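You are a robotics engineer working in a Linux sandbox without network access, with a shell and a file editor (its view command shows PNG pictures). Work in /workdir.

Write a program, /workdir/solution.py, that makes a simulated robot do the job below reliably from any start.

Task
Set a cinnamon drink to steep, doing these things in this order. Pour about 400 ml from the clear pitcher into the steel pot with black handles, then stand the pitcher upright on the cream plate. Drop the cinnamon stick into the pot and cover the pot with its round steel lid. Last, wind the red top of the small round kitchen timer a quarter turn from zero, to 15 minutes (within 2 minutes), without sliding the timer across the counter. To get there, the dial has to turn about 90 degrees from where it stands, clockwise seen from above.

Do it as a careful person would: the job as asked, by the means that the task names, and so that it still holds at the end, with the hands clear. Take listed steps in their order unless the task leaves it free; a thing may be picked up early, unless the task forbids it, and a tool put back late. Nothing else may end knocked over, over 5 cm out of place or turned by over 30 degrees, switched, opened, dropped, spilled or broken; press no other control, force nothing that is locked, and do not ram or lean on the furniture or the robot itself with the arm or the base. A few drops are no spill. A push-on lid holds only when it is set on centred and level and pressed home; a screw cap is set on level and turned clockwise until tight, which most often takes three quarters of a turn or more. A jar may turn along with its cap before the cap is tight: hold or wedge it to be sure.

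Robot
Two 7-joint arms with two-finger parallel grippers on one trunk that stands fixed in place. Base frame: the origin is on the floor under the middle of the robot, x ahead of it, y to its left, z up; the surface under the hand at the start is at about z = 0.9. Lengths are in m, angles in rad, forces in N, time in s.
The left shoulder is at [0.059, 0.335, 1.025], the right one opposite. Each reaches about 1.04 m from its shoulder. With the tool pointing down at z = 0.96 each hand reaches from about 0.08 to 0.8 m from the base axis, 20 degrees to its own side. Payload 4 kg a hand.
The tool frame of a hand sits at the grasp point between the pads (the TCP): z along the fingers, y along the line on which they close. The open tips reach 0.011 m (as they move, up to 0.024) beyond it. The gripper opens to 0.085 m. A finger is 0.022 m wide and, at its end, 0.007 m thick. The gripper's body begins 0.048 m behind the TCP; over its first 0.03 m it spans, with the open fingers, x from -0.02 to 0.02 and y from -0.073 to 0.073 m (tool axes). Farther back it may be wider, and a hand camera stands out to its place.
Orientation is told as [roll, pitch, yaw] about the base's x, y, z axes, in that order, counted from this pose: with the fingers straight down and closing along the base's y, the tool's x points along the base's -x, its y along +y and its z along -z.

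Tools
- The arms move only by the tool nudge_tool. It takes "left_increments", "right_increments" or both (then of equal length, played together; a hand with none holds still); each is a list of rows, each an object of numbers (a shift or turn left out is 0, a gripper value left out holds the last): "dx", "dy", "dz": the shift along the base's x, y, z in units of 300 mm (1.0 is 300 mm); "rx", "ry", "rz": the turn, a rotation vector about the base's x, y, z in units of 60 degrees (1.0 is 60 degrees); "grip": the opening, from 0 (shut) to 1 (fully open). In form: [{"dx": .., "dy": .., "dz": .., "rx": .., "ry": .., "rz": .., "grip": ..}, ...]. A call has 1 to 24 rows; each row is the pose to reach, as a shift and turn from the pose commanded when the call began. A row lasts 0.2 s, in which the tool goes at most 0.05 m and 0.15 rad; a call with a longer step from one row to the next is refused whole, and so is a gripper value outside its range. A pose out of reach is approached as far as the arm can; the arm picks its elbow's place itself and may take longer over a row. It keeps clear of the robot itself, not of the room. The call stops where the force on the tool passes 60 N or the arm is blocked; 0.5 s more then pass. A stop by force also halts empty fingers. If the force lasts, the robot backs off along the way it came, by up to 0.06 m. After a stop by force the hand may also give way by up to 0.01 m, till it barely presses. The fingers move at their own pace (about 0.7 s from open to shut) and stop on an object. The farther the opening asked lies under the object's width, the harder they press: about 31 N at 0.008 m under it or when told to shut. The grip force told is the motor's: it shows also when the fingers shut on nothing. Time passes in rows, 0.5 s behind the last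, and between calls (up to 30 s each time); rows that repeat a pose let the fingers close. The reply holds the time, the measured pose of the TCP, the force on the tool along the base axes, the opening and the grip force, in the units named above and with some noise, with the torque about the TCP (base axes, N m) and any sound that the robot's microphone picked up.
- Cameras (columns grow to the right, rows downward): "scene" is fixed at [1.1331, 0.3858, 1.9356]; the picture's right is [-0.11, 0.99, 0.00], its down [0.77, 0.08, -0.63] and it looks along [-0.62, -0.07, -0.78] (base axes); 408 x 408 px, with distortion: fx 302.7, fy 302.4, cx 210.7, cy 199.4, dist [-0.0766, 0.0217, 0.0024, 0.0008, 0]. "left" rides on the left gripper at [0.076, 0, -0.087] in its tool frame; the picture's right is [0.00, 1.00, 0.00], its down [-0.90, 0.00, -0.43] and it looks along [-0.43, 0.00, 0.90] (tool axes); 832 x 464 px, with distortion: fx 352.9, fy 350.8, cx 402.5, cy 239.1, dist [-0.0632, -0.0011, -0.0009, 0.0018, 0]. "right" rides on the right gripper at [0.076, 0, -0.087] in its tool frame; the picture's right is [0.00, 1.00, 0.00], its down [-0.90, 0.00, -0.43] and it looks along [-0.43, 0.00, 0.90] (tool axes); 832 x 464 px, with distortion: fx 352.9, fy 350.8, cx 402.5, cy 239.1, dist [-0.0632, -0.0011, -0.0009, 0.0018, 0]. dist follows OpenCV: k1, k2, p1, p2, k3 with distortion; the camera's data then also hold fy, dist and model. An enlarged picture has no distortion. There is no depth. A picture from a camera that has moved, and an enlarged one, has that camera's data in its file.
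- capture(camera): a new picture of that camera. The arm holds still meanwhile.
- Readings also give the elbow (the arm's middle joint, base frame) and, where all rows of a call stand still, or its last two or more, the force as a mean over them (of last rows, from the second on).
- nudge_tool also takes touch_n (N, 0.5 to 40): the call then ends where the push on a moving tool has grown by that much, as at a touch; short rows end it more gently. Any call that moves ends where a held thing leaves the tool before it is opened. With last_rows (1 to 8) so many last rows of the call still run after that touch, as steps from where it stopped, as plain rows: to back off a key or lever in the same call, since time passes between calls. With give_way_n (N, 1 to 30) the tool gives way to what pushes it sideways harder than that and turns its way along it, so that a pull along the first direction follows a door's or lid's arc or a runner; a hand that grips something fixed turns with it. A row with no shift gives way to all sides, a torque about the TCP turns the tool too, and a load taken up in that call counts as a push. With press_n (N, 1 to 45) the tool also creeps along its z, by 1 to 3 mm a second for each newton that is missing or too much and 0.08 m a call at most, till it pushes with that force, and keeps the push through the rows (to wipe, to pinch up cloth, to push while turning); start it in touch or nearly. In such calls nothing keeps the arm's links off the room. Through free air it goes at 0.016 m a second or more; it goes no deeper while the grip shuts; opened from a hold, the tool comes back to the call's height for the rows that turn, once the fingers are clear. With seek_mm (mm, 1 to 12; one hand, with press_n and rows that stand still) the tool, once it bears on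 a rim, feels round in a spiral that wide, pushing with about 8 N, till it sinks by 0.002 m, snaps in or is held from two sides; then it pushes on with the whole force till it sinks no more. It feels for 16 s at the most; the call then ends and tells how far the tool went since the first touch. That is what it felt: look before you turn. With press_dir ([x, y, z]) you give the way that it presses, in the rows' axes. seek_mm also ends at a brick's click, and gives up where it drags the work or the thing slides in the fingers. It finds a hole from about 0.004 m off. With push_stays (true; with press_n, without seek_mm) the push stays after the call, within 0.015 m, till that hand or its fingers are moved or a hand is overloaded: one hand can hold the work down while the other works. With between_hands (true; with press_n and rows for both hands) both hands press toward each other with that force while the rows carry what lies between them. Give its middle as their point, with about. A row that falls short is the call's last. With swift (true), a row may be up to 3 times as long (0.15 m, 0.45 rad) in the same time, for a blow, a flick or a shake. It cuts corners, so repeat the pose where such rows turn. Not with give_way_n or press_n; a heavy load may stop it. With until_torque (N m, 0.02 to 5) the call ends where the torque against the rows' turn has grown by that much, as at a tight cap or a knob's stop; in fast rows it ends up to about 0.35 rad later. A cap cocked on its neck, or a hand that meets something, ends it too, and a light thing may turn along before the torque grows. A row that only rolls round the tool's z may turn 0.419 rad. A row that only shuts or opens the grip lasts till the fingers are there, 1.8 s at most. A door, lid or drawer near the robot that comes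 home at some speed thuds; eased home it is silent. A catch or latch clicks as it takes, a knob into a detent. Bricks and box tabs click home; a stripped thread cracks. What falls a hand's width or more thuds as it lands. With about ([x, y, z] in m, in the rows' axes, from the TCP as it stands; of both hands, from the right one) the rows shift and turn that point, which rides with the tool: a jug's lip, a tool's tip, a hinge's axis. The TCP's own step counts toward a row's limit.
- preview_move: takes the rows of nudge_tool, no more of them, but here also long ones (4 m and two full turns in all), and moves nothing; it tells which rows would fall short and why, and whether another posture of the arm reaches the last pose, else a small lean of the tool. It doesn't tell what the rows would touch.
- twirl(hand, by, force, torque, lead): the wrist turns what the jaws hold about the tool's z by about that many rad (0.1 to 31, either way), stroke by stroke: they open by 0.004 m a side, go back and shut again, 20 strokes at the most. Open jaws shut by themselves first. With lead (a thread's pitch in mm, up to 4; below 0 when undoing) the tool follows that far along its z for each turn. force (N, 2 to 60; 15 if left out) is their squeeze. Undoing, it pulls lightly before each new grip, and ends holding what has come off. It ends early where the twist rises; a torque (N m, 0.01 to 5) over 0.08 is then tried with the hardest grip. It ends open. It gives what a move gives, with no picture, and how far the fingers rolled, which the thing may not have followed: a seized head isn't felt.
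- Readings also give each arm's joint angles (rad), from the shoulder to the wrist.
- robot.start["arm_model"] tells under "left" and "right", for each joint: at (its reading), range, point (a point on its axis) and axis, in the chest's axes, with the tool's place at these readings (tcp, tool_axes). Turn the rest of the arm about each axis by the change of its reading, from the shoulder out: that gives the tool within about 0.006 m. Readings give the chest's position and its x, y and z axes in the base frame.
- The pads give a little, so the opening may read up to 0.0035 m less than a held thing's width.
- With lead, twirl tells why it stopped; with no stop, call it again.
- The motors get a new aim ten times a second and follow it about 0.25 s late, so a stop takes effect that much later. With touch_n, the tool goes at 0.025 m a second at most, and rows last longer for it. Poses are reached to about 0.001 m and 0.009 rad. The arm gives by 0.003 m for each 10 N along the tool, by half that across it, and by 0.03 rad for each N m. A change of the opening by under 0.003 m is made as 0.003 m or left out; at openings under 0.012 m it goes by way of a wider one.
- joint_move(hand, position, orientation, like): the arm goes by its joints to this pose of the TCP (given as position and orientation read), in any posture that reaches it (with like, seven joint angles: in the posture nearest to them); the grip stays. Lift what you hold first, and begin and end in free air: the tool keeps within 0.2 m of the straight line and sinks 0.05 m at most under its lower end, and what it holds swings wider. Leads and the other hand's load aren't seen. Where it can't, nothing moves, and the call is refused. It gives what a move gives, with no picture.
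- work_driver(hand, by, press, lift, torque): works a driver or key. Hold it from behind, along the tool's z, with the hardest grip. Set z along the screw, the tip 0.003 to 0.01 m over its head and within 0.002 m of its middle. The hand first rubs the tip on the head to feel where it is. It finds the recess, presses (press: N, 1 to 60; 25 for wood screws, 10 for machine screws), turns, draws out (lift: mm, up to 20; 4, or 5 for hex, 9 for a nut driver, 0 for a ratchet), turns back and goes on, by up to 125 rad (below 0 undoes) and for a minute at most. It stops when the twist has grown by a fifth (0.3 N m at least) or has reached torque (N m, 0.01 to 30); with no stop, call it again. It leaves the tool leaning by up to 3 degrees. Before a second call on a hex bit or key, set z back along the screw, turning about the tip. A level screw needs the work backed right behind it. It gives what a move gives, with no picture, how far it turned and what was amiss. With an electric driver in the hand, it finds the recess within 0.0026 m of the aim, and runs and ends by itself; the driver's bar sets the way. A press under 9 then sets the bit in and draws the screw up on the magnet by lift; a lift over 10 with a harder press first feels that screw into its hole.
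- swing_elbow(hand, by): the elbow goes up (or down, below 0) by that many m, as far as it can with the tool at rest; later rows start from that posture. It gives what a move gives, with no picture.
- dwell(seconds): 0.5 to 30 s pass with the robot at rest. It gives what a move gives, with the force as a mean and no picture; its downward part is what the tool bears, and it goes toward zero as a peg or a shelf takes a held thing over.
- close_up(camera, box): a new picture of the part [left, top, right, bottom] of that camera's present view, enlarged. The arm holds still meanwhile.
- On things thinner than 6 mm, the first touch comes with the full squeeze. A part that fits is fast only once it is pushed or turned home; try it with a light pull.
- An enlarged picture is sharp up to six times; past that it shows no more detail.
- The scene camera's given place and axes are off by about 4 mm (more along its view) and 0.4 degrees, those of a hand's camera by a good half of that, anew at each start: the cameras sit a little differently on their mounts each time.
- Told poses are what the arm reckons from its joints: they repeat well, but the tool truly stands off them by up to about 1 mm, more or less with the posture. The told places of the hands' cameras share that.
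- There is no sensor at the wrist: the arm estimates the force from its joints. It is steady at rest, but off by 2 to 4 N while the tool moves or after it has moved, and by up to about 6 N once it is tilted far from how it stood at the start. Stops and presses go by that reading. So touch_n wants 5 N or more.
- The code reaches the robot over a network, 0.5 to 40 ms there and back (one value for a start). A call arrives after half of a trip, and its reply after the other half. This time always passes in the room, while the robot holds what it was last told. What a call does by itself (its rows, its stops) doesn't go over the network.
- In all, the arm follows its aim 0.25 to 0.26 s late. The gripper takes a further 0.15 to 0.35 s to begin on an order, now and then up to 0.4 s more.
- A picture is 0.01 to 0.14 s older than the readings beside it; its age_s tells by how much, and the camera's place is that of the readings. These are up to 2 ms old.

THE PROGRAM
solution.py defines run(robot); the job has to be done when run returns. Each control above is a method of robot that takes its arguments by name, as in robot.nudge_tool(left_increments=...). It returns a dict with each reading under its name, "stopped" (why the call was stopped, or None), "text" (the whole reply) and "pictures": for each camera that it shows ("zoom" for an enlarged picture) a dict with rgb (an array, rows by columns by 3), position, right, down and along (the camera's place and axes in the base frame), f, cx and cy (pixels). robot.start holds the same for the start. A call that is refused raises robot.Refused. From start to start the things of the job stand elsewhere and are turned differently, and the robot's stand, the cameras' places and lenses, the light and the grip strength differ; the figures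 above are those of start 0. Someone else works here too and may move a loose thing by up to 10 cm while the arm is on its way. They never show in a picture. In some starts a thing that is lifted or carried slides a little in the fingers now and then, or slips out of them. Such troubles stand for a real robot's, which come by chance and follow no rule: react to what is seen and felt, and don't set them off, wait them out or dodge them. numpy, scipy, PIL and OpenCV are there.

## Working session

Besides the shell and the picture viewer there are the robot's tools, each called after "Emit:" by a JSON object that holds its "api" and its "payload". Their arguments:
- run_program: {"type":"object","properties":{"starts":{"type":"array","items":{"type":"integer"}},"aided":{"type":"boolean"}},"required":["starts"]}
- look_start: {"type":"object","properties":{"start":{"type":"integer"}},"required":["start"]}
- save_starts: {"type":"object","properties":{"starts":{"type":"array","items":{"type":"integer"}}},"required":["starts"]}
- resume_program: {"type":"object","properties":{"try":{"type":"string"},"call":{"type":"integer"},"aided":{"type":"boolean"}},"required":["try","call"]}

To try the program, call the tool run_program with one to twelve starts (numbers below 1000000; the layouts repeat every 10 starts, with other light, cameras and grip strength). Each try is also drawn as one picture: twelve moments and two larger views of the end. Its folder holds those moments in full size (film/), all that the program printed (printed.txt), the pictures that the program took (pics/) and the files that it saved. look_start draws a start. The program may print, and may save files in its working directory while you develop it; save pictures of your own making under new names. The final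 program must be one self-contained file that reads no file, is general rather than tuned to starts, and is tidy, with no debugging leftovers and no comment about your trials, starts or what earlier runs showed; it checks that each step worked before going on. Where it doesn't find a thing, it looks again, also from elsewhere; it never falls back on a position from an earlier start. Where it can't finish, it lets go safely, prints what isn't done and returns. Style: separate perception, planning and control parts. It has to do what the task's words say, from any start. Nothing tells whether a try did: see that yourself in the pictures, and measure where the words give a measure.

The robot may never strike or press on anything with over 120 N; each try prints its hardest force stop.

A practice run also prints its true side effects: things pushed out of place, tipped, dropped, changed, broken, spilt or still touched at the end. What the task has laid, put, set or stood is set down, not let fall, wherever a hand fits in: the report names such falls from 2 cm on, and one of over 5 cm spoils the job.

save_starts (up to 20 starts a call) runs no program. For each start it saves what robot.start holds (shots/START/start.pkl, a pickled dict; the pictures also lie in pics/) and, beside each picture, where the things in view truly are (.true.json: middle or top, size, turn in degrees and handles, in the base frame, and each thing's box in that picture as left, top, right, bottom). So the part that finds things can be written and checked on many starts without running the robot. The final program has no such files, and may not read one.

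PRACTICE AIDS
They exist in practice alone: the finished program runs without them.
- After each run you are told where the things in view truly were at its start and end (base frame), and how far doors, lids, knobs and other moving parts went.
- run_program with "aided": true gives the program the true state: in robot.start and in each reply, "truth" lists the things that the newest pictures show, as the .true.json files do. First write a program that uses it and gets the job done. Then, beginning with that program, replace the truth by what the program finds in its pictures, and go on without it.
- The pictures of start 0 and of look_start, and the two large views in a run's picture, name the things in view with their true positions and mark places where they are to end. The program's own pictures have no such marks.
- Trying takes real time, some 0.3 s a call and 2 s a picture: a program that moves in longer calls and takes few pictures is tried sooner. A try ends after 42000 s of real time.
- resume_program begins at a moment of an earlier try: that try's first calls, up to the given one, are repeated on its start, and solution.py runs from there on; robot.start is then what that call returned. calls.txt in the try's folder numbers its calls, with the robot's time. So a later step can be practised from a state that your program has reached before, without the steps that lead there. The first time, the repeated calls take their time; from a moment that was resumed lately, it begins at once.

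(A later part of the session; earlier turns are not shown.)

```bash
cd /workdir; cat src/20_perception.py
```

```text
# ======================================================================================
# Perception
# ======================================================================================

SEARCH_AREA = (0.08, 0.98, -0.52, 1.04)
CELL = 0.004


@dataclass
class Camera:
    """What is learnt about a camera: how it sits on its mount, and how it shows the wood."""
    slack: tuple
    offsets: np.ndarray = field(default_factory=lambda: np.zeros(6))
    mount: np.ndarray = field(default_factory=lambda: np.eye(4))
    wood: np.ndarray = field(default_factory=lambda: np.ones(3))

    def seat(self, offsets):
        """Set the mount from three shifts and three turns, in units of their slack."""
        self.offsets = offsets
        self.mount = shift(*offsets[:3] * self.slack[0]) @ turn(*offsets[3:] * self.slack[1])


def box_corners(xs, ys, zs):
    return np.array([(x, y, z) for x in xs for y in ys for z in zs])


class View:
    """A picture, with its camera's geometry and the parts that the robot hides."""

    def __init__(self, picture, camera):
        self.camera = camera
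        self.rgb = cv2.GaussianBlur(np.asarray(picture["rgb"], np.float32), (0, 0), 0.7)
        self.size = np.array(self.rgb.shape[1::-1])
        self.told = shift(*picture["position"])
        axes = np.transpose([picture["right"], picture["down"], picture["along"]])
        self.told[:3, :3] = Rotation.from_matrix(axes).as_matrix()
        self.focal = np.array([picture["f"], picture.get("fy", picture["f"])])
        self.centre = np.array([picture["cx"], picture["cy"]])
        self.distortion = picture.get("dist", np.zeros(5))
        self.blocked = np.full(self.rgb.shape[:2], 99, np.float32)

    @property
    def pose(self):
        return self.told @ self.camera.mount

    @property
    def eye(self):
        return self.pose[:3, 3]

    def project(self, points):
        """Pixels and depths of points; what is far outside the lens's field gets depth -1."""
        pose = self.pose
        x, y, depth = np.moveaxis((points - pose[:3, 3]) @ pose[:3, :3], -1, 0)
        x, y = x / depth.clip(1e-3), y / depth.clip(1e-3)
        spread = np.hypot(x, y)
        x, y = x / (spread / 1.9).clip(1), y / (spread / 1.9).clip(1)
        k1, k2, p1, p2, k3 = self.distortion
        r2 = x * x + y * y
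        gain = 1 + r2 * (k1 + r2 * (k2 + r2 * k3))
        bent = np.stack([x * gain + 2 * p1 * x * y + p2 * (r2 + 2 * x * x),
                         y * gain + 2 * p2 * x * y + p1 * (r2 + 2 * y * y)], -1)
        return self.centre + self.focal * bent, np.where(spread < 1.9, depth, -1)

    def block(self, points):
        """Note that whatever lies behind the hull of these points is hidden."""
        pixels, depths = self.project(points)
        if depths.max() > 0:
            mask = np.zeros(self.blocked.shape, np.uint8)
            cv2.fillConvexPoly(mask, cv2.convexHull(pixels.round().astype(np.int32)), 1)
            self.blocked[mask > 0] = self.blocked[mask > 0].clip(max=depths[depths > 0].mean())

    def block_balls(self, spheres):
        for *centre, radius in spheres:
            self.block(centre + ring(radius, 0, all_round(12)) @ self.told[:3, :3].T)

    def block_fingers(self, tool, opening):
        inner = opening / 2
        tip = FINGER_REACH - 0.013 * (opening / FULL_OPENING) ** 2
        for side in (-1, 1):
            for xs, ys, zs in (((-0.014, 0.014), (inner - 0.003, inner + 0.011), (tip - 0.04, tip + 0.002)),
                               ((-0.02, 0.018), (inner - 0.006, inner + 0.025), (tip - 0.062, tip - 0.04)),
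                               ((-0.02, 0.022), (0, 0.075), (-0.075, -0.05))):
                self.block(carry(tool, box_corners(xs, side * np.array(ys), zs)))

    def at_pixels(self, pixels, depths):
        """Colours at a 2-d array of pixels, with the wood as (1, 1, 1), and which are in sight."""
        pixels = pixels.astype(np.float32)
        colours = cv2.remap(self.rgb, pixels, None, cv2.INTER_LINEAR) / self.camera.wood
        front = cv2.remap(self.blocked, pixels, None, cv2.INTER_NEAREST)
        inside = ((pixels >= 1) & (pixels <= self.size - 2)).all(-1)
        return colours, inside & (depths > 0) & (depths < front)

    def at_points(self, points):
        return self.at_pixels(*self.project(points))

    def grain(self, point):
        """The size of a pixel at a point."""
        return np.linalg.norm(point - self.eye) / self.focal[0]


def grid(area, height, cell=CELL):
    x, y = np.meshgrid(np.arange(*area[:2], cell), np.arange(*area[2:], cell), indexing="ij")
    return np.stack([x, y, np.full_like(x, height)], -1)


def around(thing, reach):
    return thing.x - reach, thing.x + reach, thing.y - reach, thing.y + reach


def tint(colours):
    """Red over green, green over blue and brightness, as logarithms: all 0 for the wood."""
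    red, green, blue = np.moveaxis(np.log(colours + 0.05), -1, 0)
    return np.stack([red - green, green - blue, green - np.log(1.05)], -1)


def likeness(colours, low, high):
    """From 1 for colours whose tint lies between the bounds down to 0 for those far outside."""
    tints = tint(colours)
    outside = np.maximum(low - tints, tints - high).clip(0) / (0.04, 0.04, 0.15)
    return np.exp(-0.5 * (outside ** 2).sum(-1))


def learn_wood(camera, views):
    """Take the usual colour of the counter in a camera's pictures as its colour of wood."""
    samples = []
    for view in views:
        colours, seen = view.at_points(grid((0.3, 0.75, -0.3, 0.85), COUNTER_Z, 0.01))
        samples.append(colours[seen] * camera.wood)
    samples = np.vstack(samples)
    camera.wood = np.median(samples[samples[:, 0] > 1.15 * samples[:, 1] + 4], axis=0)


# --- Outlines -------------------------------------------------------------------------

@dataclass(frozen=True)
class Look:
    """How a thing shows from above: its outline, the mix of colours that is higher inside
    the outline than outside, the least step in that mix, and the bounds of its tint."""
    outline: np.ndarray
    mix: tuple
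    step: float
    low: tuple
    high: tuple
    yaws: tuple = (0.0,)


ROUND = all_round(72)
BLUE, RED, AMBER = (0, 0, 1), (1, -1, 0), (0, 1, -0.4)
LOOKS = {
    "pot": Look(ring(POT_RADIUS, POT_HEIGHT - 0.002, ROUND), BLUE, 0.25, (-0.3, -0.42, -0.5), (-0.1, 0.1, 0.7)),
    "plate": Look(ring(PLATE_RADIUS, PLATE_HEIGHT - 0.001, ROUND), BLUE, 0.4, (-0.23, -0.22, 0.4), (-0.15, -0.13, 1)),
    "lid": Look(ring(LID_RADIUS, LID_EDGE, ROUND), BLUE, 0.3, (-0.33, -0.48, -0.1), (-0.16, -0.27, 1.4)),
    "disc": Look(ring(0.059, 0.024, ROUND), BLUE, 0.4, (-0.28, -0.4, 0.2), (-0.12, -0.2, 1)),
    "timer": Look(np.vstack([ring(0.030, 0.0495, ROUND), ring(0.0278, 0.058, ROUND), ring(0.0225, 0.062, ROUND)]),
                  RED, 0.4, (0.55, -0.6, -1.6), (2.2, 0.3, 0.4)),
    "stick": Look(box_corners((-0.04, 0.04), (-0.007, 0.007), (0.001, 0.009)),
                  RED, 0.1, (0.17, -0.15, -0.8), (0.45, 0.15, 0.15), tuple(all_round(32)[:16])),
}


# Points whose hull hides what lies behind a thing that is carried.
HULLS = {"pitcher": np.vstack([ring(PITCHER_RIM_RADIUS + 0.006, height, all_round(16)) for height in (0, 0.2)]),
         "lid": np.vstack([ring(LID_RADIUS + 0.005, height, all_round(24)) for height in (0, 0.014)]),
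         "stick": box_corners((-0.045, 0.045), (-0.01, 0.01), (0, STICK_HEIGHT))}


def drink_look(level):
    """The drink's surface in the upright pitcher."""
    outline = ring(pitcher_radius(level) - PITCHER_WALL, level, ROUND)
    return Look(outline, AMBER, 0.12, (-0.16, -0.06, 0.35), (-0.03, 0.25, 0.85))


def outline_samples(pixels, count):
    """Places evenly spread on the hull of pixels, as weights on them, and the outward normals."""
    first = cv2.convexHull(pixels.astype(np.float32), returnPoints=False)[:, 0]
    second = np.roll(first, -1)
    sides = pixels[second] - pixels[first]
    lengths = np.linalg.norm(sides, axis=1) + 1e-9
    places = (np.arange(count) + 0.5) / count * lengths.sum()
    side = np.searchsorted(np.cumsum(lengths), places)
    rest = (np.cumsum(lengths)[side] - places) / lengths[side]
    weights = np.zeros((count, len(pixels)))
    weights[np.arange(count), first[side]] += rest
    weights[np.arange(count), second[side]] += 1 - rest
    normals = sides[side, ::-1] * (1, -1) / lengths[side, None]
    return weights, normals * np.sign(((weights @ pixels - pixels.mean(0)) * normals).sum(1, keepdims=True))


@dataclass
class Edges:
    """The edges that one view shows near one outline."""
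    view: View
    part: int
    weights: np.ndarray
    normals: np.ndarray
    targets: np.ndarray
    strong: np.ndarray
    share: float

    def misses(self, outlines):
        pixels = self.view.project(self.weights @ outlines[self.part])[0]
        return ((pixels - self.targets) * self.normals).sum(1)

    def hits(self, outlines):
        allowed = max(1.2, 0.0015 / self.view.grain(outlines[self.part].mean(0)))
        return self.strong & (np.abs(self.misses(outlines)) < allowed)


def find_edges(view, part, outline, look, reach):
    """Look across an outline, up to `reach` to either side, for the step that it should make."""
    count = 64
    pixels, depths = view.project(outline)
    if (depths > 0).mean() < 0.5:
        return None
    weights, normals = outline_samples(pixels, count)
    pixels, depths = view.project(weights @ outline)
    grain = view.grain(outline.mean(0))
    stride = max(0.5, 0.0002 / grain)
    steps = int(max(reach / grain, 2.5) / stride) + 3
    offsets = np.arange(-steps, steps + 1) * stride
    sideways = np.array([-1.5, 0, 1.5])[:, None, None, None] * 2 * stride * (normals[:, ::-1] * (1, -1))[:, None]
    lines = pixels[:, None] + offsets[:, None] * normals[:, None] + sideways
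    colours, seen = view.at_pixels(lines.reshape(3 * count, -1, 2), np.tile(depths, 3)[:, None])
    profile = (colours @ look.mix).reshape(3, count, -1).mean(0)
    seen = seen.reshape(3, count, -1).all((0, 2))
    if seen.sum() < 6:
        return None
    drops = profile[:, :-4] + profile[:, 1:-3] - profile[:, 3:-1] - profile[:, 4:]
    offsets = offsets[2:-2]
    best = (np.sqrt(drops.clip(0)) * (1 - 0.4 * (offsets / offsets[-1]) ** 2))[:, 1:-1].argmax(1) + 1
    before, peak, after = (drops[np.arange(count), best + k] for k in (-1, 0, 1))
    between = 0.5 * (before - after) / np.minimum(before - 2 * peak + after, -1e-6)
    targets = pixels + (offsets[best] + between.clip(-1, 1) * stride)[:, None] * normals
    strong = (peak > 0.5 * look.step) & (peak >= before) & (peak >= after)
    return Edges(view, part, weights[seen], normals[seen], targets[seen], strong[seen], seen.mean())


@dataclass
class Fit:
    """A model laid on pictures: its values, how much of its outline was in sight (1 for once
    all round) and the share of that which lies on edges."""
    values: np.ndarray
    sight: float
    support: float


def fit_outlines(views, model, looks, guess, slack, cameras=(), reaches=(0.01, 0.005, 0.003)):
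    """Change the values of a model, which gives one outline for each look, till these lie on
    edges. The mounts of the given cameras are adjusted along with them."""
    guess, slack = np.array(guess, float), np.array(slack, float)
    unknowns = np.concatenate([np.zeros(len(guess)), *(camera.offsets for camera in cameras)])

    def outlines_for(unknowns):
        for camera, offsets in zip(cameras, unknowns[len(guess):].reshape(-1, 6)):
            camera.seat(offsets)
        return model(guess + unknowns[:len(guess)] * slack)

    def residuals(unknowns, found):
        outlines = outlines_for(unknowns)
        return np.concatenate([*(edges.misses(outlines)[edges.strong] for edges in found), 2 * unknowns])

    for reach in reaches:
        found = [find_edges(view, part, outline, looks[part], reach)
                 for part, outline in enumerate(outlines_for(unknowns)) for view in views]
        found = [edges for edges in found if edges]
        if not found:
            return Fit(guess, 0.0, 0.0)
        unknowns = least_squares(residuals, unknowns, args=(found,), loss="cauchy",
                                 f_scale=max(0.7, 200 * reach), max_nfev=8).x
    outlines = outlines_for(unknowns)
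    hits = np.concatenate([edges.hits(outlines) for edges in found])
    sight = sum(edges.share for edges in found) / len(looks)
    return Fit(guess + unknowns[:len(guess)] * slack, sight, hits.mean())


def likely_places(views, look, area, foot, count=3):
    """The places on a level where edges and tint agree best with a look, with their scores."""
    points = grid(area, foot + look.outline[:, 2].mean())
    slopes, alike, sight = np.zeros((2, *points.shape[:2])), 0.0, 0.0
    for view in views:
        colours, seen = view.at_points(points)
        seen = cv2.erode(seen.astype(np.uint8), np.ones((3, 3)))
        slope = np.array(np.gradient(cv2.GaussianBlur(colours @ look.mix, (0, 0), 0.7)))
        slopes += seen * slope / np.hypot(np.hypot(*slope), 0.3 * look.step)
        alike, sight = alike + seen * likeness(colours, look.low, look.high), sight + seen
    half = int(np.linalg.norm(look.outline[:, :2], axis=1).max() / CELL) + 4

    def gather(image, kernel):
        return cv2.filter2D(image.astype(np.float32), -1, kernel.astype(np.float32),
                            borderType=cv2.BORDER_CONSTANT)

    scores = []
    for yaw in look.yaws:
        corners = (carry(turn(z=yaw), look.outline)[:, 1::-1] / CELL + half + 0.5) * 4 - 0.5
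        shape = np.zeros((8 * half + 4,) * 2, np.float32)
        cv2.fillConvexPoly(shape, cv2.convexHull(corners.round().astype(np.int32)), 1)
        shape = cv2.GaussianBlur(cv2.resize(shape, (2 * half + 1,) * 2, interpolation=cv2.INTER_AREA), (0, 0), 0.6)
        inward = np.gradient(shape)
        rim, core = np.hypot(*inward), shape > 0.8
        edge = sum(map(gather, slopes, inward)) / (gather(sight, rim) + 0.15 * rim.sum())
        scores.append(edge.clip(0) * gather(alike, core) / (gather(sight, core) + 0.15 * core.sum()))
    score, yaws = np.max(scores, 0), np.array(look.yaws)[np.argmax(scores, 0)]
    places = []
    for _ in range(count):
        best = np.unravel_index(score.argmax(), score.shape)
        places.append((score[best], Thing(*points[best][:2], foot, yaws[best])))
        score[np.linalg.norm(points - points[best], axis=-1) < 0.03] = 0
    return places


def refine(views, look, thing):
    """Fit a thing that stands level to the pictures; gives it with its fit."""
    def model(values):
        return [carry(Thing(values[0], values[1], thing.z, values[2]).pose, look.outline)]

    yaw_slack = 0.3 if len(look.yaws) > 1 else 1e-6
    fit = fit_outlines(views, model, [look], [thing.x, thing.y, thing.yaw], (0.02, 0.02, yaw_slack))
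    return Thing(fit.values[0], fit.values[1], thing.z, fit.values[2]), fit


def calibrate(views, cameras, things):
    """Adjust the cameras' mounts so that all pictures agree on where these things stand."""
    def model(values):
        return [carry(Thing(x, y, thing.z, thing.yaw).pose, LOOKS[name].outline)
                for (name, thing), (x, y) in zip(things.items(), values.reshape(-1, 2))]

    if things:
        guess = np.concatenate([thing.xy for thing in things.values()])
        fit_outlines(views, model, [LOOKS[name] for name in things], guess, np.full(len(guess), 0.02),
                     cameras, (0.014, 0.006, 0.003))


def is_there(views, look, thing):
    """Whether most views that have the place in sight show the thing there. Each view is judged
    by itself, as the cameras may disagree by some millimetres."""
    ayes, sight = 0.0, 0.0
    for view in views:
        own, fit = refine([view], look, thing)
        if fit.sight > 0.3:
            sight += fit.sight
            ayes += fit.sight * (fit.support > 0.52 and np.linalg.norm(own.xy - thing.xy) < 0.009)
    return ayes > 0.45 * sight


def find(views, look, area, foot=COUNTER_Z):
    """The thing with this look in an area, or None if the pictures don't show it for sure."""
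    for score, thing in likely_places(views, look, area, foot):
        if score < 0.15:
            break
        for _ in range(2):
            thing, fit = refine(views, look, thing)
        if fit.sight > 0.3 and (fit.support > 0.45 or is_there(views, look, thing)):
            return thing
    return None


def track(views, look, thing):
    """A thing where it was last seen or a short way from there, or None."""
    again = refine(views, look, thing)[0]
    if is_there(views, look, again):
        return again
    return find(views, look, around(thing, 0.15 + np.abs(look.outline[:, :2]).max()), thing.z)


def find_pitcher(views, area, foot=COUNTER_Z):
    """The upright pitcher and the level of its drink; both are None if the pictures don't show it."""
    levels = np.arange(0.05, 0.19, 0.01)
    places = [likely_places(views, drink_look(level), area, foot, 1)[0] for level in levels]
    best = np.argmax([score for score, _ in places])

    def model(values):
        return [carry(shift(values[0], values[1], foot), drink_look(values[2]).outline)]

    fit = fit_outlines(views, model, [drink_look(levels[best])], [*places[best][1].xy, levels[best]], [0.02] * 3)
    if places[best][0] < 0.15 or fit.support < 0.35:
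        return None, None
    return Thing(*fit.values[:2], foot), fit.values[2]


def drink_body(pitcher, level):
    """Points round the drink's surface and floor in a pitcher at a pose that may lean."""
    up = pitcher[2, :3]
    surface = level - ring(pitcher_radius(level) - PITCHER_WALL, 0, ROUND) @ up / up[2]
    return carry(pitcher, np.vstack([ring(pitcher_radius(height) - PITCHER_WALL, height, ROUND)
                                     for height in (surface.clip(PITCHER_FLOOR), PITCHER_FLOOR)]))


def fit_held_pitcher(views, tool, grip, levels):
    """How the pitcher hangs in the hand and the level of its drink, from side views, or None."""
    def pitcher(values):
        return tool @ shift(*values[:3]) @ turn(*values[3:5]) @ inverse(grip)

    look = Look(ring(0, 0, ROUND), (0, 1, -0.75), 0.12, (), ())
    fits = [fit_outlines(views, lambda values: [drink_body(pitcher(values), values[5])], [look],
                         [0, 0, 0, 0, 0, level], [0.004, 0.004, 0.02, 0.06, 0.06, 0.04],
                         reaches=(0.02, 0.008, 0.004, 0.003)) for level in levels]
    fit = max(fits, key=lambda fit: fit.support)
    if fit.sight < 0.7 or fit.support < 0.4:
        return None
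    return inverse(pitcher(fit.values)) @ tool, fit.values[5]


def lid_misfit(views, lid):
    """How far a lid lies beside the place given, how far above it, and how much it tilts."""
    def model(values):
        return [carry(shift(*values[:3]) @ lid.pose @ turn(*values[3:]), LOOKS["lid"].outline)]

    fit = fit_outlines(views, model, [LOOKS["lid"]], np.zeros(5), [0.02, 0.02, 0.01, 0.1, 0.1])
    return np.hypot(*fit.values[:2]), fit.values[2], np.hypot(*fit.values[3:])


def stick_in_pot(views, pot):
    """Whether something of the stick's colour and size lies on the pot's floor."""
    points = grid(around(pot, POT_RADIUS), pot.z + 0.014, 0.002)
    inside = np.linalg.norm(points[..., :2] - pot.xy, axis=-1) < POT_RADIUS - 0.008
    for view in views:
        colours, seen = view.at_points(points)
        at_rim = view.eye + (points - view.eye) * (view.eye[2] - pot.z - POT_HEIGHT) / (view.eye[2] - points[..., 2:])
        seen &= inside & (np.linalg.norm(at_rim[..., :2] - pot.xy, axis=-1) < POT_RADIUS - 0.006)
        if (seen & (tint(colours)[..., 0] > 0.1)).sum() * 0.002 ** 2 > 0.1 * STICK_LENGTH * STICK_WIDTH:
            return True
    return False


# --- The timer's scale ----------------------------------------------------------------

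def timer_band(view, timer, radius, heights, reach):
    """Bearings on the camera's side of the timer, and the colours and sight on a band there."""
    bearings = heading(view.eye[:2] - timer.xy) + np.arange(-reach, reach, 0.5 * DEG)
    points = ring(radius, np.linspace(*heights, 8)[:, None], bearings) + (timer.x, timer.y, timer.z)
    return bearings, *view.at_points(points)


def find_pointer(view, timer):
    """The bearing of the red pointer on the timer's base, or None if this view doesn't show it."""
    bearings, colours, seen = timer_band(view, timer, TIMER_RADIUS, (0.026, 0.031), 66 * DEG)
    redness = np.convolve((seen * tint(colours)[..., 0]).mean(0), np.ones(5) / 5, "same")
    streak = (redness - median_filter(redness, 41) - 0.25).clip(0)
    near = np.abs(np.arange(len(streak)) - streak.argmax()) < 10
    return float(np.average(bearings, weights=near * streak)) if streak.any() else None


def read_dial(view, timer, pointer, expected):
    """How far the dial stands from zero: numerals lie every 60 degrees, so the reading
    nearest to the expected one is given. None if no numeral shows."""
    bearings, colours, seen = timer_band(view, timer, TIMER_RADIUS - 0.001, (0.044, 0.048), 50 * DEG)
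    light = colours[..., 1]
    white = maximum_filter1d(np.median(light, axis=0), 51)
    ink = (seen * (light < 0.6 * white)).mean(0)
    phase = (ink * np.exp(6j * bearings)).sum()
    if abs(phase) < 3:
        return None
    return expected + wrap(6 * (pointer - expected) - np.angle(phase)) / 6


# --- Handles and surroundings ---------------------------------------------------------

def polyline(corners, count=24):
    places = np.linspace(0, len(corners) - 1, count)
    return np.transpose([np.interp(places, np.arange(len(corners)), axis) for axis in np.transpose(corners)])


POT_HANDLE = polyline([(0.11, -0.03, 0.09), (0.137, -0.025, 0.093), (0.137, 0.025, 0.093), (0.11, 0.03, 0.09)])
HANDLES = {
    "pitcher": (polyline([(0.06, 0, 0.169), (0.084, 0, 0.163), (0.085, 0, 0.11), (0.08, 0, 0.057),
                          (0.057, 0, 0.05)]), BLUE),
    "pot": (np.vstack([POT_HANDLE, -POT_HANDLE * (1, 1, -1)]), (-1, 0, 0)),
}


def handle_yaw(views, name, thing):
    """The yaw at which a thing's handle lies best on thin streaks of its colour."""
    line, mix = HANDLES[name]
    yaws = all_round(120)
    points = carry(shift(thing.x, thing.y, thing.z) @ turn(z=yaws), line)
    total, sight = np.zeros(len(yaws)), np.zeros(len(yaws))
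    for view in views:
        width = int(0.01 / view.grain(points.mean((0, 1)))) * 2 + 3
        streaks = cv2.morphologyEx((view.rgb / view.camera.wood @ mix).astype(np.float32),
                                   cv2.MORPH_TOPHAT, np.ones((width, width)))
        pixels, depths = view.project(points)
        seen = view.at_pixels(pixels, depths)[1]
        total += (seen * cv2.remap(streaks, pixels.astype(np.float32), None, cv2.INTER_LINEAR).clip(0, 0.5)).sum(1)
        sight += seen.sum(1)
    return yaws[(total / (sight + 0.5 * len(line))).argmax()]


def colour_map(views, points, low, high):
    """How well the pictures agree, on average, that these points have such a tint."""
    alike, sight = 0.0, 0.0
    for view in views:
        colours, seen = view.at_points(points)
        alike, sight = alike + seen * likeness(colours, low, high), sight + seen
    return alike / np.maximum(sight, 1)


def wood_map(views):
    return colour_map(views, grid(SEARCH_AREA, COUNTER_Z), (-0.07, -0.08, -0.9), (0.1, 0.15, 0.6))


def free_spots(wood, room, radius):
    """Places on the counter with bare wood, or only things that are known, all round them."""
    points = grid(SEARCH_AREA, COUNTER_Z)
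    counter = cv2.GaussianBlur(wood, (0, 0), 1.5) > 0.45
    for name, reach in (("pitcher", 0.1), ("lid", LID_RADIUS + 0.01), ("stick", 0.02)):
        counter |= np.linalg.norm(points[..., :2] - room.things[name].xy, axis=-1) < reach
    clear = cv2.distanceTransform(np.pad(counter, 1).astype(np.uint8), cv2.DIST_L2, 5)[1:-1, 1:-1] * CELL
    return points[::8, ::8][clear[::8, ::8] > radius]


def find_wall(wood):
    """How far the counter is surely free of the wall on the robot's left."""
    points = grid(SEARCH_AREA, COUNTER_Z)
    share, ys = wood[points[:, 0, 0] > 0.3].mean(0), points[0, :, 1]
    drop = np.convolve(share, [-1] * 5 + [0] + [1] * 5, "same") * (ys > 0.5)
    return ys[drop.argmax()] - 0.015


def find_crock(views):
    """The pale green utensil crock, if there is one near."""
    layers = [colour_map(views, grid(SEARCH_AREA, COUNTER_Z + height), (-0.6, -0.45, -0.7), (-0.35, -0.2, 0.9))
              for height in (0.02, 0.07, 0.12)]
    score = cv2.GaussianBlur(np.mean(layers, 0), (0, 0), 0.025 / CELL)
    best = np.unravel_index(score.argmax(), score.shape)
    return Thing(*grid(SEARCH_AREA, 0)[best][:2]) if score[best] > 0.3 else None


# --- The whole counter ----------------------------------------------------------------

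def read_room(views, cameras):
    """Learn the cameras from these views, and give the room that they show with the drink's level."""
    for camera in cameras:
        learn_wood(camera, [view for view in views if view.camera is camera])
    rough = {name: likely_places(views, LOOKS[name], SEARCH_AREA, COUNTER_Z, 1)[0]
             for name in ("plate", "lid", "disc", "timer", "stick")}
    calibrate(views, cameras, {name: thing for name, (score, thing) in rough.items() if score > 0.3})
    things = {name: find(views, look, SEARCH_AREA) for name, look in LOOKS.items()}
    things = {name: thing for name, thing in things.items() if thing}
    calibrate(views, cameras, things)
    things = {name: refine(views, LOOKS[name], thing)[0] for name, thing in things.items()}
    things["pitcher"], level = find_pitcher(views, SEARCH_AREA)
    things["crock"] = find_crock(views)
    room = Room({name: thing for name, thing in things.items() if thing})
    for name in ("pitcher", "pot", "plate", "stick", "lid", "timer"):
        if name not in room.things:
            raise Trouble(f"the {name} is nowhere to be seen")
    for name in HANDLES:
        things[name].yaw = handle_yaw(views, name, things[name])
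    wood = wood_map(views)
    room.wall_y, room.spots = find_wall(wood), free_spots(wood, room, 0.085)
    return room, level
```

```bash
cd /workdir; cat src/35_routes.py; cat dev/hook.py dev/x_dry.py dev/x_lid.py
```

```text
# --- Grips, and the legs that take things up and set them down -------------------------

HOVER = {"pitcher": 0.065, "stick": 0.055, "lid": 0.055, "timer": 0.05}
LIFT = 0.04
HANDY = np.array([0.42, 0.2])

# For each thing, the leans of the hand in degrees: each group is tried only if those before it fail.
LEANS = {"pitcher": [(0,), (-12, 12), (-24, 24)],
         "stick": [(0, -15, 15), (-30, 30, -45, 45)],
         "lid": [(0, -20, 20), (-35, 35), (-50, 50)]}
RIM_GRIP_DEPTH = 0.027
DIAL_GRIP_HEIGHT = 0.058
DROP_HEIGHT = 0.026


def rim_grip(around, side, lean):
    """The tool in the pitcher's frame, pinching the wall at an angle from the handle."""
    height = PITCHER_HEIGHT - RIM_GRIP_DEPTH
    wall = turn(z=around) @ shift(pitcher_radius(height) - PITCHER_WALL / 2, 0, height)
    return wall @ turn(z=side * np.pi / 2) @ DOWN @ turn(y=lean)


def knob_grip(around, lean):
    """The tool in the lid's frame, with the knob between the middles of the pads."""
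    return turn(z=around) @ shift(z=KNOB_HEIGHT) @ DOWN @ turn(y=lean) @ shift(0.003, 0, -0.013)


def stick_grip(around, lean):
    """The tool in the stick's frame, with the fingertips just off the counter."""
    lowest = FINGER_REACH * np.cos(lean) + 0.011 * np.abs(np.sin(lean))
    return turn(z=around) @ shift(-0.02 * np.sin(lean), 0, lowest + 0.002) @ DOWN @ turn(y=lean)


def add_grips(search, name, leans):
    """Branch into the grips on a thing, with the hand leaning by the given degrees."""
    search.branch(lean=np.array(leans) * DEG)
    search.charge(np.abs(search["lean"]))
    if name == "pitcher":
        search.branch(around=np.array([-110, -85, -60, -40, 40, 60, 85, 110]) * DEG, side=(-1, 1))
        search.note(grip=rim_grip(search["around"], search["side"], search["lean"]))
    elif name == "lid":
        search.branch(around=all_round(18))
        search.note(grip=knob_grip(search["around"], search["lean"]))
    else:
        search.branch(around=(0, np.pi))
        search.note(grip=stick_grip(search["around"], search["lean"]))


def add_back_off(search):
    """A short leg away from whatever the hand has met: upward, or back along the fingers."""
    here = search.chain.from_polar(search["keys"][0, 0])
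    up = shift(z=0.06) @ here
    search.branch(goal_pose=[up] if search.load else [here @ shift(z=-0.07), search.chain.eased(up, 12 * DEG)])
    search.go(search["goal_pose"], (*search.room.things, "counter"))


def add_approach(search, name):
    """Legs to the grip noted in the search, coming in along the fingers."""
    def hover():
        return search.room.things[name].pose @ search["grip"] @ shift(z=-HOVER[name])

    search.rule_out(hover())
    search.travel(hover())
    search.mark("over")
    search.go(search.room.things[name].pose @ search["grip"], (name, "counter"), 0.025)


def add_pick(search, name, leans):
    add_grips(search, name, leans)
    add_approach(search, name)
    search.hold(name, search["grip"])
    search.go(shift(z=LIFT) @ search.room.things[name].pose @ search["grip"], ("counter", "pot"), 0.025)
    search.select(np.argsort(search["cost"])[:10])


def withdrawn(chain, poses, name, ease):
    """Where the open hand goes after it has let go of a thing."""
    return chain.eased(poses @ shift(z=-HOVER[name]), 1.5 * ease)


def seat(room, onto):
    """Where the pitcher's foot comes to lie on the plate, or the lid's on the pot."""
    thing = room.things[onto]
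    return thing.x, thing.y, thing.z + (PLATE_FLOOR if onto == "plate" else POT_HEIGHT - LID_FLANGE)


def landing(room, name, pose):
    """Where a thing is to be expected after it has left the hand at a pose."""
    thing = Thing(*pose[:2, 3], yaw=heading(pose[:, 0]))
    if name == "lid" and np.linalg.norm(thing.xy - room.things["pot"].xy) < POT_RADIUS:
        thing.z = seat(room, "pot")[2]
    return thing


def spare_spots(room):
    """Free places on the counter that both arms reach with ease."""
    return room.spots[np.argsort(np.linalg.norm(room.spots[:, :2] - HANDY, axis=1))[:120:2]]


def add_put(search, onto=None):
    """Legs that set the load down on a thing, or else on a spare spot, turned in whichever way suits."""
    name, chain = search.load, search.chain
    spots = [seat(search.room, onto)] if onto else spare_spots(search.room)

    def over():
        return chain.eased(shift(z=LIFT - 0.008) @ search["put"], search["ease"])

    def legs(search):
        search.travel(over())
        search.mark("there")
        for height in (0.008, -0.008):
            search.go(shift(z=height) @ search["put"], (onto, "counter"), 0.025)
        search.load = None
        search.go(withdrawn(chain, search["put"], name, search["ease"]), (name, onto, "counter"), 0.025)

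    if not len(search):
        return
    search.branch(spot=spots, put_yaw=all_round(18), ease=(0, 8 * DEG) if name == "pitcher" else (0,))
    search.charge(2 * search["ease"] + (0 if onto else 8 * np.linalg.norm(search["spot"][:, :2] - HANDY, axis=1)))
    search.note(put=shift(*search["spot"].T) @ turn(z=search["put_yaw"]) @ search["grip"])
    search.rule_out(search["put"], (onto, "counter"))
    search.rule_out(over())
    search.charge(0.1 * np.abs(chain.to_polar(search["put"])[:, 3] - search["keys"][:, -1, 3]))
    search.in_batches(legs)


def add_drop(search):
    """Legs that bring the stick low into the pot, where it is let go."""
    pot, chain = search.room.things["pot"], search.chain

    def over():
        return shift(z=POT_HEIGHT) @ search["drop"]

    def legs(search):
        search.travel(over())
        search.mark("there")
        search.go(search["drop"], comfort=0.03)

    if not len(search):
        return
    search.branch(twist=all_round(12), ease=np.array([0, 12, 24, 36]) * DEG, back=(0.0, 0.025))
    poses = shift(pot.x, pot.y) @ turn(z=search["twist"]) @ shift(-search["back"]) @ DOWN
    poses = chain.eased(poses, search["ease"])
    lowest = carry(poses @ inverse(search["grip"]), LOAD_BALLS["stick"][:, :3])[..., 2].min(1) - STICK_HEIGHT / 2
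    search.note(drop=shift(z=pot.z + DROP_HEIGHT - lowest) @ poses)
    search.charge(search["ease"] + 0.1 * np.abs(chain.to_polar(poses)[:, 3] - search["keys"][:, -1, 3]))
    search.rule_out(search["drop"])
    search.rule_out(over())
    search.in_batches(legs)


# --- Pouring ---------------------------------------------------------------------------

POT_CREST = np.vstack([ring(POT_RADIUS, POT_HEIGHT, all_round(48)),
                       *([[end * 0.143, across, 0.1] for across in (-0.03, 0, 0.03)] for end in (-1, 1))])
OVERHANG, POUR_GAP = 0.06, 0.009
WAIT_TILT, WAIT_RISE = 10 * DEG, 0.01
ROW_TIME = 0.2

# The flow over the lip in ml/s is this times the square of the drink's head in m.
WEIR = 1.05e6
# The held pitcher tilts this much farther than the hand that holds it.
SAG = 1.0 * DEG


def pour_tilts(volume, amount):
    """The pitcher's tilt, row by row, that pours an amount in one full stream and cuts it off:
    a thin trickle splashes more."""
    table = np.arange(20, 89) * DEG
    kept = [volume_under(PITCHER_HEIGHT, tilt) for tilt in table]
    brink = tilt_that_keeps(volume)

    def tilts(peak):
        wait = brink - WAIT_TILT
        return np.r_[wait + WAIT_TILT * np.array([0.1, 0.35, 0.65, 0.9]), np.linspace(brink, peak, 9)[1:],
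                     [peak] * 4, peak + (wait - peak) * np.array([0.1, 0.3, 0.5, 0.68, 0.84, 0.95, 1])]

    def poured(peak):
        left, rows = volume, tilts(peak)
        for tilt in np.interp(np.arange(0, len(rows) - 1, 0.1), np.arange(len(rows)), rows):
            surface = 0.95e6 * np.pi * PITCHER_FOOT_RADIUS ** 2 / np.cos(min(tilt, 63 * DEG))
            head = max(left - np.interp(tilt, table, kept), 0) / surface
            left -= WEIR * head ** 2 * 0.1 * ROW_TIME
        return volume - left

    peaks = np.arange(brink, 95 * DEG, 1.5 * DEG)
    return tilts(np.interp(amount, [poured(peak) for peak in peaks], peaks))


def pour_pose(pot, grip, way, aside, tilt):
    """The tool's pose with the pitcher tilted toward `way`, its lip as low over the pot as can be."""
    spot = shift(pot.x, pot.y) @ turn(z=way) @ shift(OVERHANG - np.sqrt(POT_RADIUS ** 2 - aside ** 2), aside)
    ahead, across, height = np.moveaxis(carry(inverse(spot) @ pot.pose, POT_CREST), -1, 0)
    sine, cosine = np.sin(tilt)[..., None], np.cos(tilt)[..., None]
    bulge = PITCHER_RIM_RADIUS - np.sqrt((PITCHER_RIM_RADIUS ** 2 - across ** 2).clip(0))
    over_pot = np.maximum(height + (POUR_GAP - bulge - ahead * cosine) / sine, pot.z + POT_HEIGHT + POUR_GAP)
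    over_counter = COUNTER_Z + 2 * POUR_GAP + PITCHER_HEIGHT * cosine
    beneath = (ahead < 0) & (np.abs(across) < PITCHER_RIM_RADIUS)
    lip = shift(z=np.maximum(beneath * over_pot, over_counter).max(-1)) @ spot @ turn(y=tilt)
    lip_side = heading(-grip[..., :2, 3])
    return lip @ shift(-PITCHER_RIM_RADIUS, 0, -PITCHER_HEIGHT) @ turn(z=-lip_side) @ grip


def pour_poses(pot, route, tilts):
    """The tool's poses for a pour; while nothing flows, the pitcher keeps farther off the pot."""
    rise = WAIT_RISE * (1 - (tilts - tilts[-1]) / WAIT_TILT).clip(0)
    return shift(z=rise) @ pour_pose(pot, route["grip"], route["way"], route["aside"], tilts)


def add_pour(search, tilts):
    """Legs that bring the pitcher to the pot by way of a gate and tilt it as far as need be."""
    def pose(tilt, rise=0.0):
        return shift(z=rise) @ pour_pose(search.room.things["pot"], search["grip"], search["way"],
                                         search["aside"], tilt)

    def legs(search):
        search.branch(entry=[(-0.09, 0, 0.01), (-0.03, 0.12, 0.0), (-0.03, -0.12, 0.0), (0.03, 0, 0.04)])
        facing = turn(z=search["way"])
        search.note(gate=facing @ shift(*search["entry"].T) @ inverse(facing) @ pose(first, WAIT_RISE))
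        search.rule_out(search["gate"])
        search.travel(search["gate"])
        search.mark("there")
        search.go(pose(first, WAIT_RISE), comfort=0.025)
        for tilt in np.linspace(first, last, 4)[1:]:
            search.go(pose(tilt), ("pot", "counter"), 0.025)

    if not len(search):
        return
    first, last = tilts[-1], tilts.max() + 2 * DEG
    search.branch(way=all_round(72), aside=(-0.05, -0.03, 0.0, 0.03, 0.05))
    search.charge(500 * search["aside"] ** 2)
    search.rule_out(pose(first, WAIT_RISE), ("pot",))
    search.rule_out(pose(last), ("pot",))
    search.charge(30 * ((pose(last) @ inverse(search["grip"]))[:, 2, 3] - 1))
    search.charge(0.2 * np.abs(search.chain.to_polar(pose(first))[:, 3]))
    search.in_batches(legs, 100)


# --- The timer and the lookouts --------------------------------------------------------

def add_wind(search, angle):
    """Legs that take the dial from above and turn it clockwise by an angle."""
    search.branch(around=all_round(24))
    search.note(grip=turn(z=search["around"]) @ shift(z=DIAL_GRIP_HEIGHT) @ DOWN)
    add_approach(search, "timer")
    for rise in (0, HOVER["timer"]):
        turned = search.room.things["timer"].pose @ turn(z=-angle) @ search["grip"]
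        search.go(shift(z=rise) @ turned, ("timer", "counter"), 0.025)


def add_dial_look(search, bearings, costs):
    """Legs to a pose from which the camera sees the timer's side at one of the bearings."""
    timer = search.room.things["timer"]
    search.branch(bearing=bearings)
    search.charge(costs)
    search.travel(shift(timer.x, timer.y, timer.z) @ turn(z=search["bearing"]) @ shift(0.055, 0, 0.108) @ DOWN)


def lookout(chain, radius, bearing, height, twist, lean):
    """A tool pose over the counter, leaning back toward the shoulder; angles in degrees."""
    return chain.eased(chain.from_polar(np.array([radius, bearing * DEG, height, twist * DEG, 0, 0])), lean * DEG)


LOOKOUTS = {
    "right": [(0.45, 45, 1.27, 45, 15), (0.45, 25, 1.27, 0, 28), (0.45, 12, 1.27, -75, 12)],
    "left": [(0.45, 30, 1.28, 0, 40), (0.45, 27, 1.27, -70, 22), (0.42, -35, 1.27, 0, 25),
             (0.42, -10, 1.27, 75, 12)]}
MORE_LOOKOUTS = {
    "right": [(0.55, 50, 1.24, 0, 30), (0.33, 20, 1.22, 0, 5), (0.55, 5, 1.2, 30, 25)],
    "left": [(0.52, 45, 1.27, 0, 25), (0.3, -20, 1.27, 0, 5), (0.55, -15, 1.24, -20, 30)]}


def aside_pose(chain, pose):
    """Where a loaded hand waits while the cameras look for something."""
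    polar = chain.to_polar(pose)
    polar[0], polar[2] = 0.36, max(polar[2], 1.12)
    return chain.from_polar(polar)


def rest_pose(chain, side):
    """Where an arm waits, out of the other's way and with its camera on the counter."""
    if side == "right":
        return lookout(chain, 0.37, -5, 1.28, 52, 0) @ turn(y=62 * DEG)
    return lookout(chain, 0.42, 25, 1.28, 0, 30)


import pickle, sys, time, copy
JOB=[]
REAL=[]; LOG=[]; TAG=['start']; TRUTH={}
class Proxy:
    def __init__(s,r): s._r=r; s.start=r.start; s.Refused=r.Refused; s.note(r.start)
    def note(s,rep):
        for t in rep.get('truth') or []: TRUTH[t['name']]=dict(t,clock=rep.get('clock'))
    def __getattr__(s,k):
        f=getattr(s._r,k)
        def g(**kw):
            t0=time.time(); rep=f(**kw); s.note(rep); REAL.append((k,rep.get('clock'),round(time.time()-t0,1),TAG[0]))
            if rep.get('stopped') or 'sound' in rep['text'].lower() or 'thud' in rep['text'].lower() or 'out of reach' in rep['text']:
                print('   !!',k,rep.get('stopped'),[l for l in rep['text'].split('\n') if any(w in l.lower() for w in('sound','thud','click','reach'))])
            return rep
        return g
_ov=Eyes._view
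def _lv(self,name,picture,hide_load=True):
    LOG.append(dict(tag=TAG[0],cam=name,pic=picture,hiding=[],hulls=[carry(a.load_pose,HULLS[a.load]) for a in self.arms.values() if a.load and hide_load],
        loads={s:(a.load,a.grip) for s,a in self.arms.items()},room={n:(t.x,t.y,t.z,t.yaw) for j in JOB for n,t in j.room.things.items()},level=JOB[0].level if JOB else None,
        truth=dict(TRUTH),clock=max(a.reply['clock'] for a in self.arms.values()),
        arms={s:(a.q,a.pose,a.opening) for s,a in self.arms.items()},cams={n:(c.offsets.copy(),c.wood.copy()) for n,c in self.cameras.items()}))
    return _ov(self,name,picture,hide_load)
Eyes._view=_lv
def tag(t): TAG[0]=t
NAMES=dict(pitcher='plastic pitcher',pot='steel pot',plate='plastic plate',stick='cinnamon stick',lid='steel pot lid',timer='kitchen timer',dial='dial')
def tr(n):
    t=TRUTH.get(NAMES[n]); return t and (t['centre'],t.get('yaw',t.get('now')),t.get('tilt'),t.get('foot_top_z'))
def devrun(robot,body):
    sys.stdout=open('log.txt','w',buffering=1); np.set_printoptions(precision=4,suppress=True,linewidth=200,legacy='1.25')
    try: body(Proxy(robot))
    except Exception:
        import traceback; traceback.print_exc(file=sys.stdout)
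    pickle.dump(dict(start=robot.start,log=LOG,real=REAL),open('log.pkl','wb'))
import os
def variant(name):
    for k in range(100):
        try: os.close(os.open(f'/tmp/variant_{name}_{k}',os.O_CREAT|os.O_EXCL)); return k
        except FileExistsError: pass

_ji=Job.__init__
def _jn(self,robot): _ji(self,robot); JOB.append(self)
Job.__init__=_jn
def now(): return max(a.reply['clock'] for a in JOB[0].arms.values())
def fmt(t): return t and '(%.4f %.4f %.3f y%.0f)'%(t.x,t.y,t.z,t.yaw/DEG)
def trace(cls,name,show=None):
    f=getattr(cls,name)
    def g(self,*a,**k):
        lab=name+' '+' '.join(x if isinstance(x,str) else x.side for x in a if isinstance(x,(str,Arm)))
        old=TAG[0]; TAG[0]=lab; t0=now()
        try: r=f(self,*a,**k)
        finally: TAG[0]=old
        print('%6.1f-%6.1f %s'%(t0,now(),lab),show(self,r,*a,**k) if show else ''); return r
    setattr(cls,name,g)
trace(Worker,'confirm',lambda J,r,arm,n:f"{r} {fmt(J.room.things[n])} views{len(LOG)} true {tr(n)}")
trace(Worker,'close_on',lambda J,r,arm,n,ro:f"{r} op {arm.opening} gf {arm.reading('grip_force')} lean {ro.get('lean',0)/DEG:.0f} ar {ro['around']/DEG:.0f} cost {ro['cost']:.2f}")
trace(Worker,'bring',lambda J,r,*a:f"cost {r['cost']:.2f} zmax {r['keys'][:,2].max():.2f} "+' '.join(f'{k} {r[k]}' for k in('way','aside','entry','ease') if k in r))
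trace(Worker,'look_around'); trace(Worker,'recover'); trace(Worker,'set_aside'); trace(Worker,'set_down')
trace(Arm,'feel',lambda A,r,*a,**k:f"touched {r} z-end {A.pose[2,3]-a[-1][2,3]:.4f} F {A.reading('contact_force')} op {A.opening}")
trace(Arm,'press_and_turn',lambda A,r,*a:f"{A.pose[:3,3]} F {A.reading('contact_force')} T {A.reading('ft_torque')} op {A.opening}")
trace(Arm,'press_and_circle',lambda A,r,*a:f"{A.pose[:3,3]} lid {A.load_pose[:3,3]} F {A.reading('contact_force')} op {A.opening}")
trace(Job,'survey',lambda J,r:f"level {J.level:.4f} wall {J.room.wall_y:.3f} spots {len(J.room.spots)} "+' '.join(n+fmt(t) for n,t in J.room.things.items()))
trace(Job,'gauge',lambda J,r,arm,lv:f"level {J.level:.4f} poured {J.full_volume-volume_under(J.level):.0f} foot {arm.load_pose[:3,3]} up {arm.load_pose[:3,2]} true {tr('pitcher')}")
trace(Job,'stick_is_in',lambda J,r:f"{r} true {tr('stick')}")
trace(Job,'see_scale',lambda J,r,arm:f"{r[1] and r[1]/DEG} true {tr('timer')} {tr('dial')}")
trace(Job,'turn_dial',lambda J,r,a:f"asked {a/DEG:.1f} wound {J.wound/DEG:.1f} true {tr('dial')}")
_run=run
def dry_pour(self):
    arm=self.left; tilts=pour_tilts(875,400)-SAG
    if not arm.load: self.fetch('pitcher',partial(add_pour,tilts=tilts))
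    route=self.plan(arm,partial(add_put,onto='plate')) or self.plan(arm,add_put)
    arm.run(route['keys'][1:route['there']]); self.gauge(arm,np.linspace(0.06,self.level,4))
Job.pour=dry_pour
_lh=Job.lid_is_home
def lh(self):
    r=_lh(self)
    if self.room.things['lid'].z>0.95:
        tag('lidcheck'); lid=Thing(*seat(self.room,'pot')); V=[self.eyes.take('left')]+self.side_views(self.left,lid.pose[:3,3],0.14)
        print('   misfit hand',np.array(lid_misfit(V[:1],lid))*(1e3,1e3,57),'all',np.array(lid_misfit(V,lid))*(1e3,1e3,57),tr('lid'),tr('pot'))
    return r
Job.lid_is_home=lh
def run(robot): devrun(robot,_run)
def body(robot):
    J=Job(robot); J.survey(); L=J.left; rng=np.random.default_rng(variant('lid1'))
    J.room.wall_y = max(J.room.wall_y, J.room.things["pot"].y + LID_RADIUS + 0.015)
    for off,rub in ((0.005,False),(0.005,True),(0.007,True),(0.010,True),(0.003,False),(0.0,False)):
        for _ in range(3):
            try:
                r=J.bring('lid',partial(add_put,onto='pot'),'pot'); tp=tr('pot')[0]; pot=J.room.things['pot']; a=rng.uniform(0,6.3)
                d=np.array(tp[:2])-pot.xy; pot.x,pot.y=tp[:2]; r['put']=shift(d[0]+off*np.cos(a),d[1]+off*np.sin(a))@r['put']; r['spot'][:2]=tp[:2]
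                J.set_down(L,r,rub); J.confirm(L,'lid'); break
            except Trouble as e: print(e); J.recover()
        tag('lidcheck'); lid=Thing(*seat(J.room,'pot')); V=[J.eyes.take('left')]+J.side_views(L,lid.pose[:3,3],0.14)
        print('RES',off,rub,'hand',np.round(np.array(lid_misfit(V[:1],lid))*(1e3,1e3,57),1),'off',np.round(1e3*np.hypot(*(np.array(tr('lid')[0])-tr('pot')[0])[:2]),1),tr('lid')[2:],'potmoved',np.round(1e3*np.hypot(*(np.array(tr('pot')[0])-tp)[:2]),1))
def run(robot): devrun(robot,body)
```

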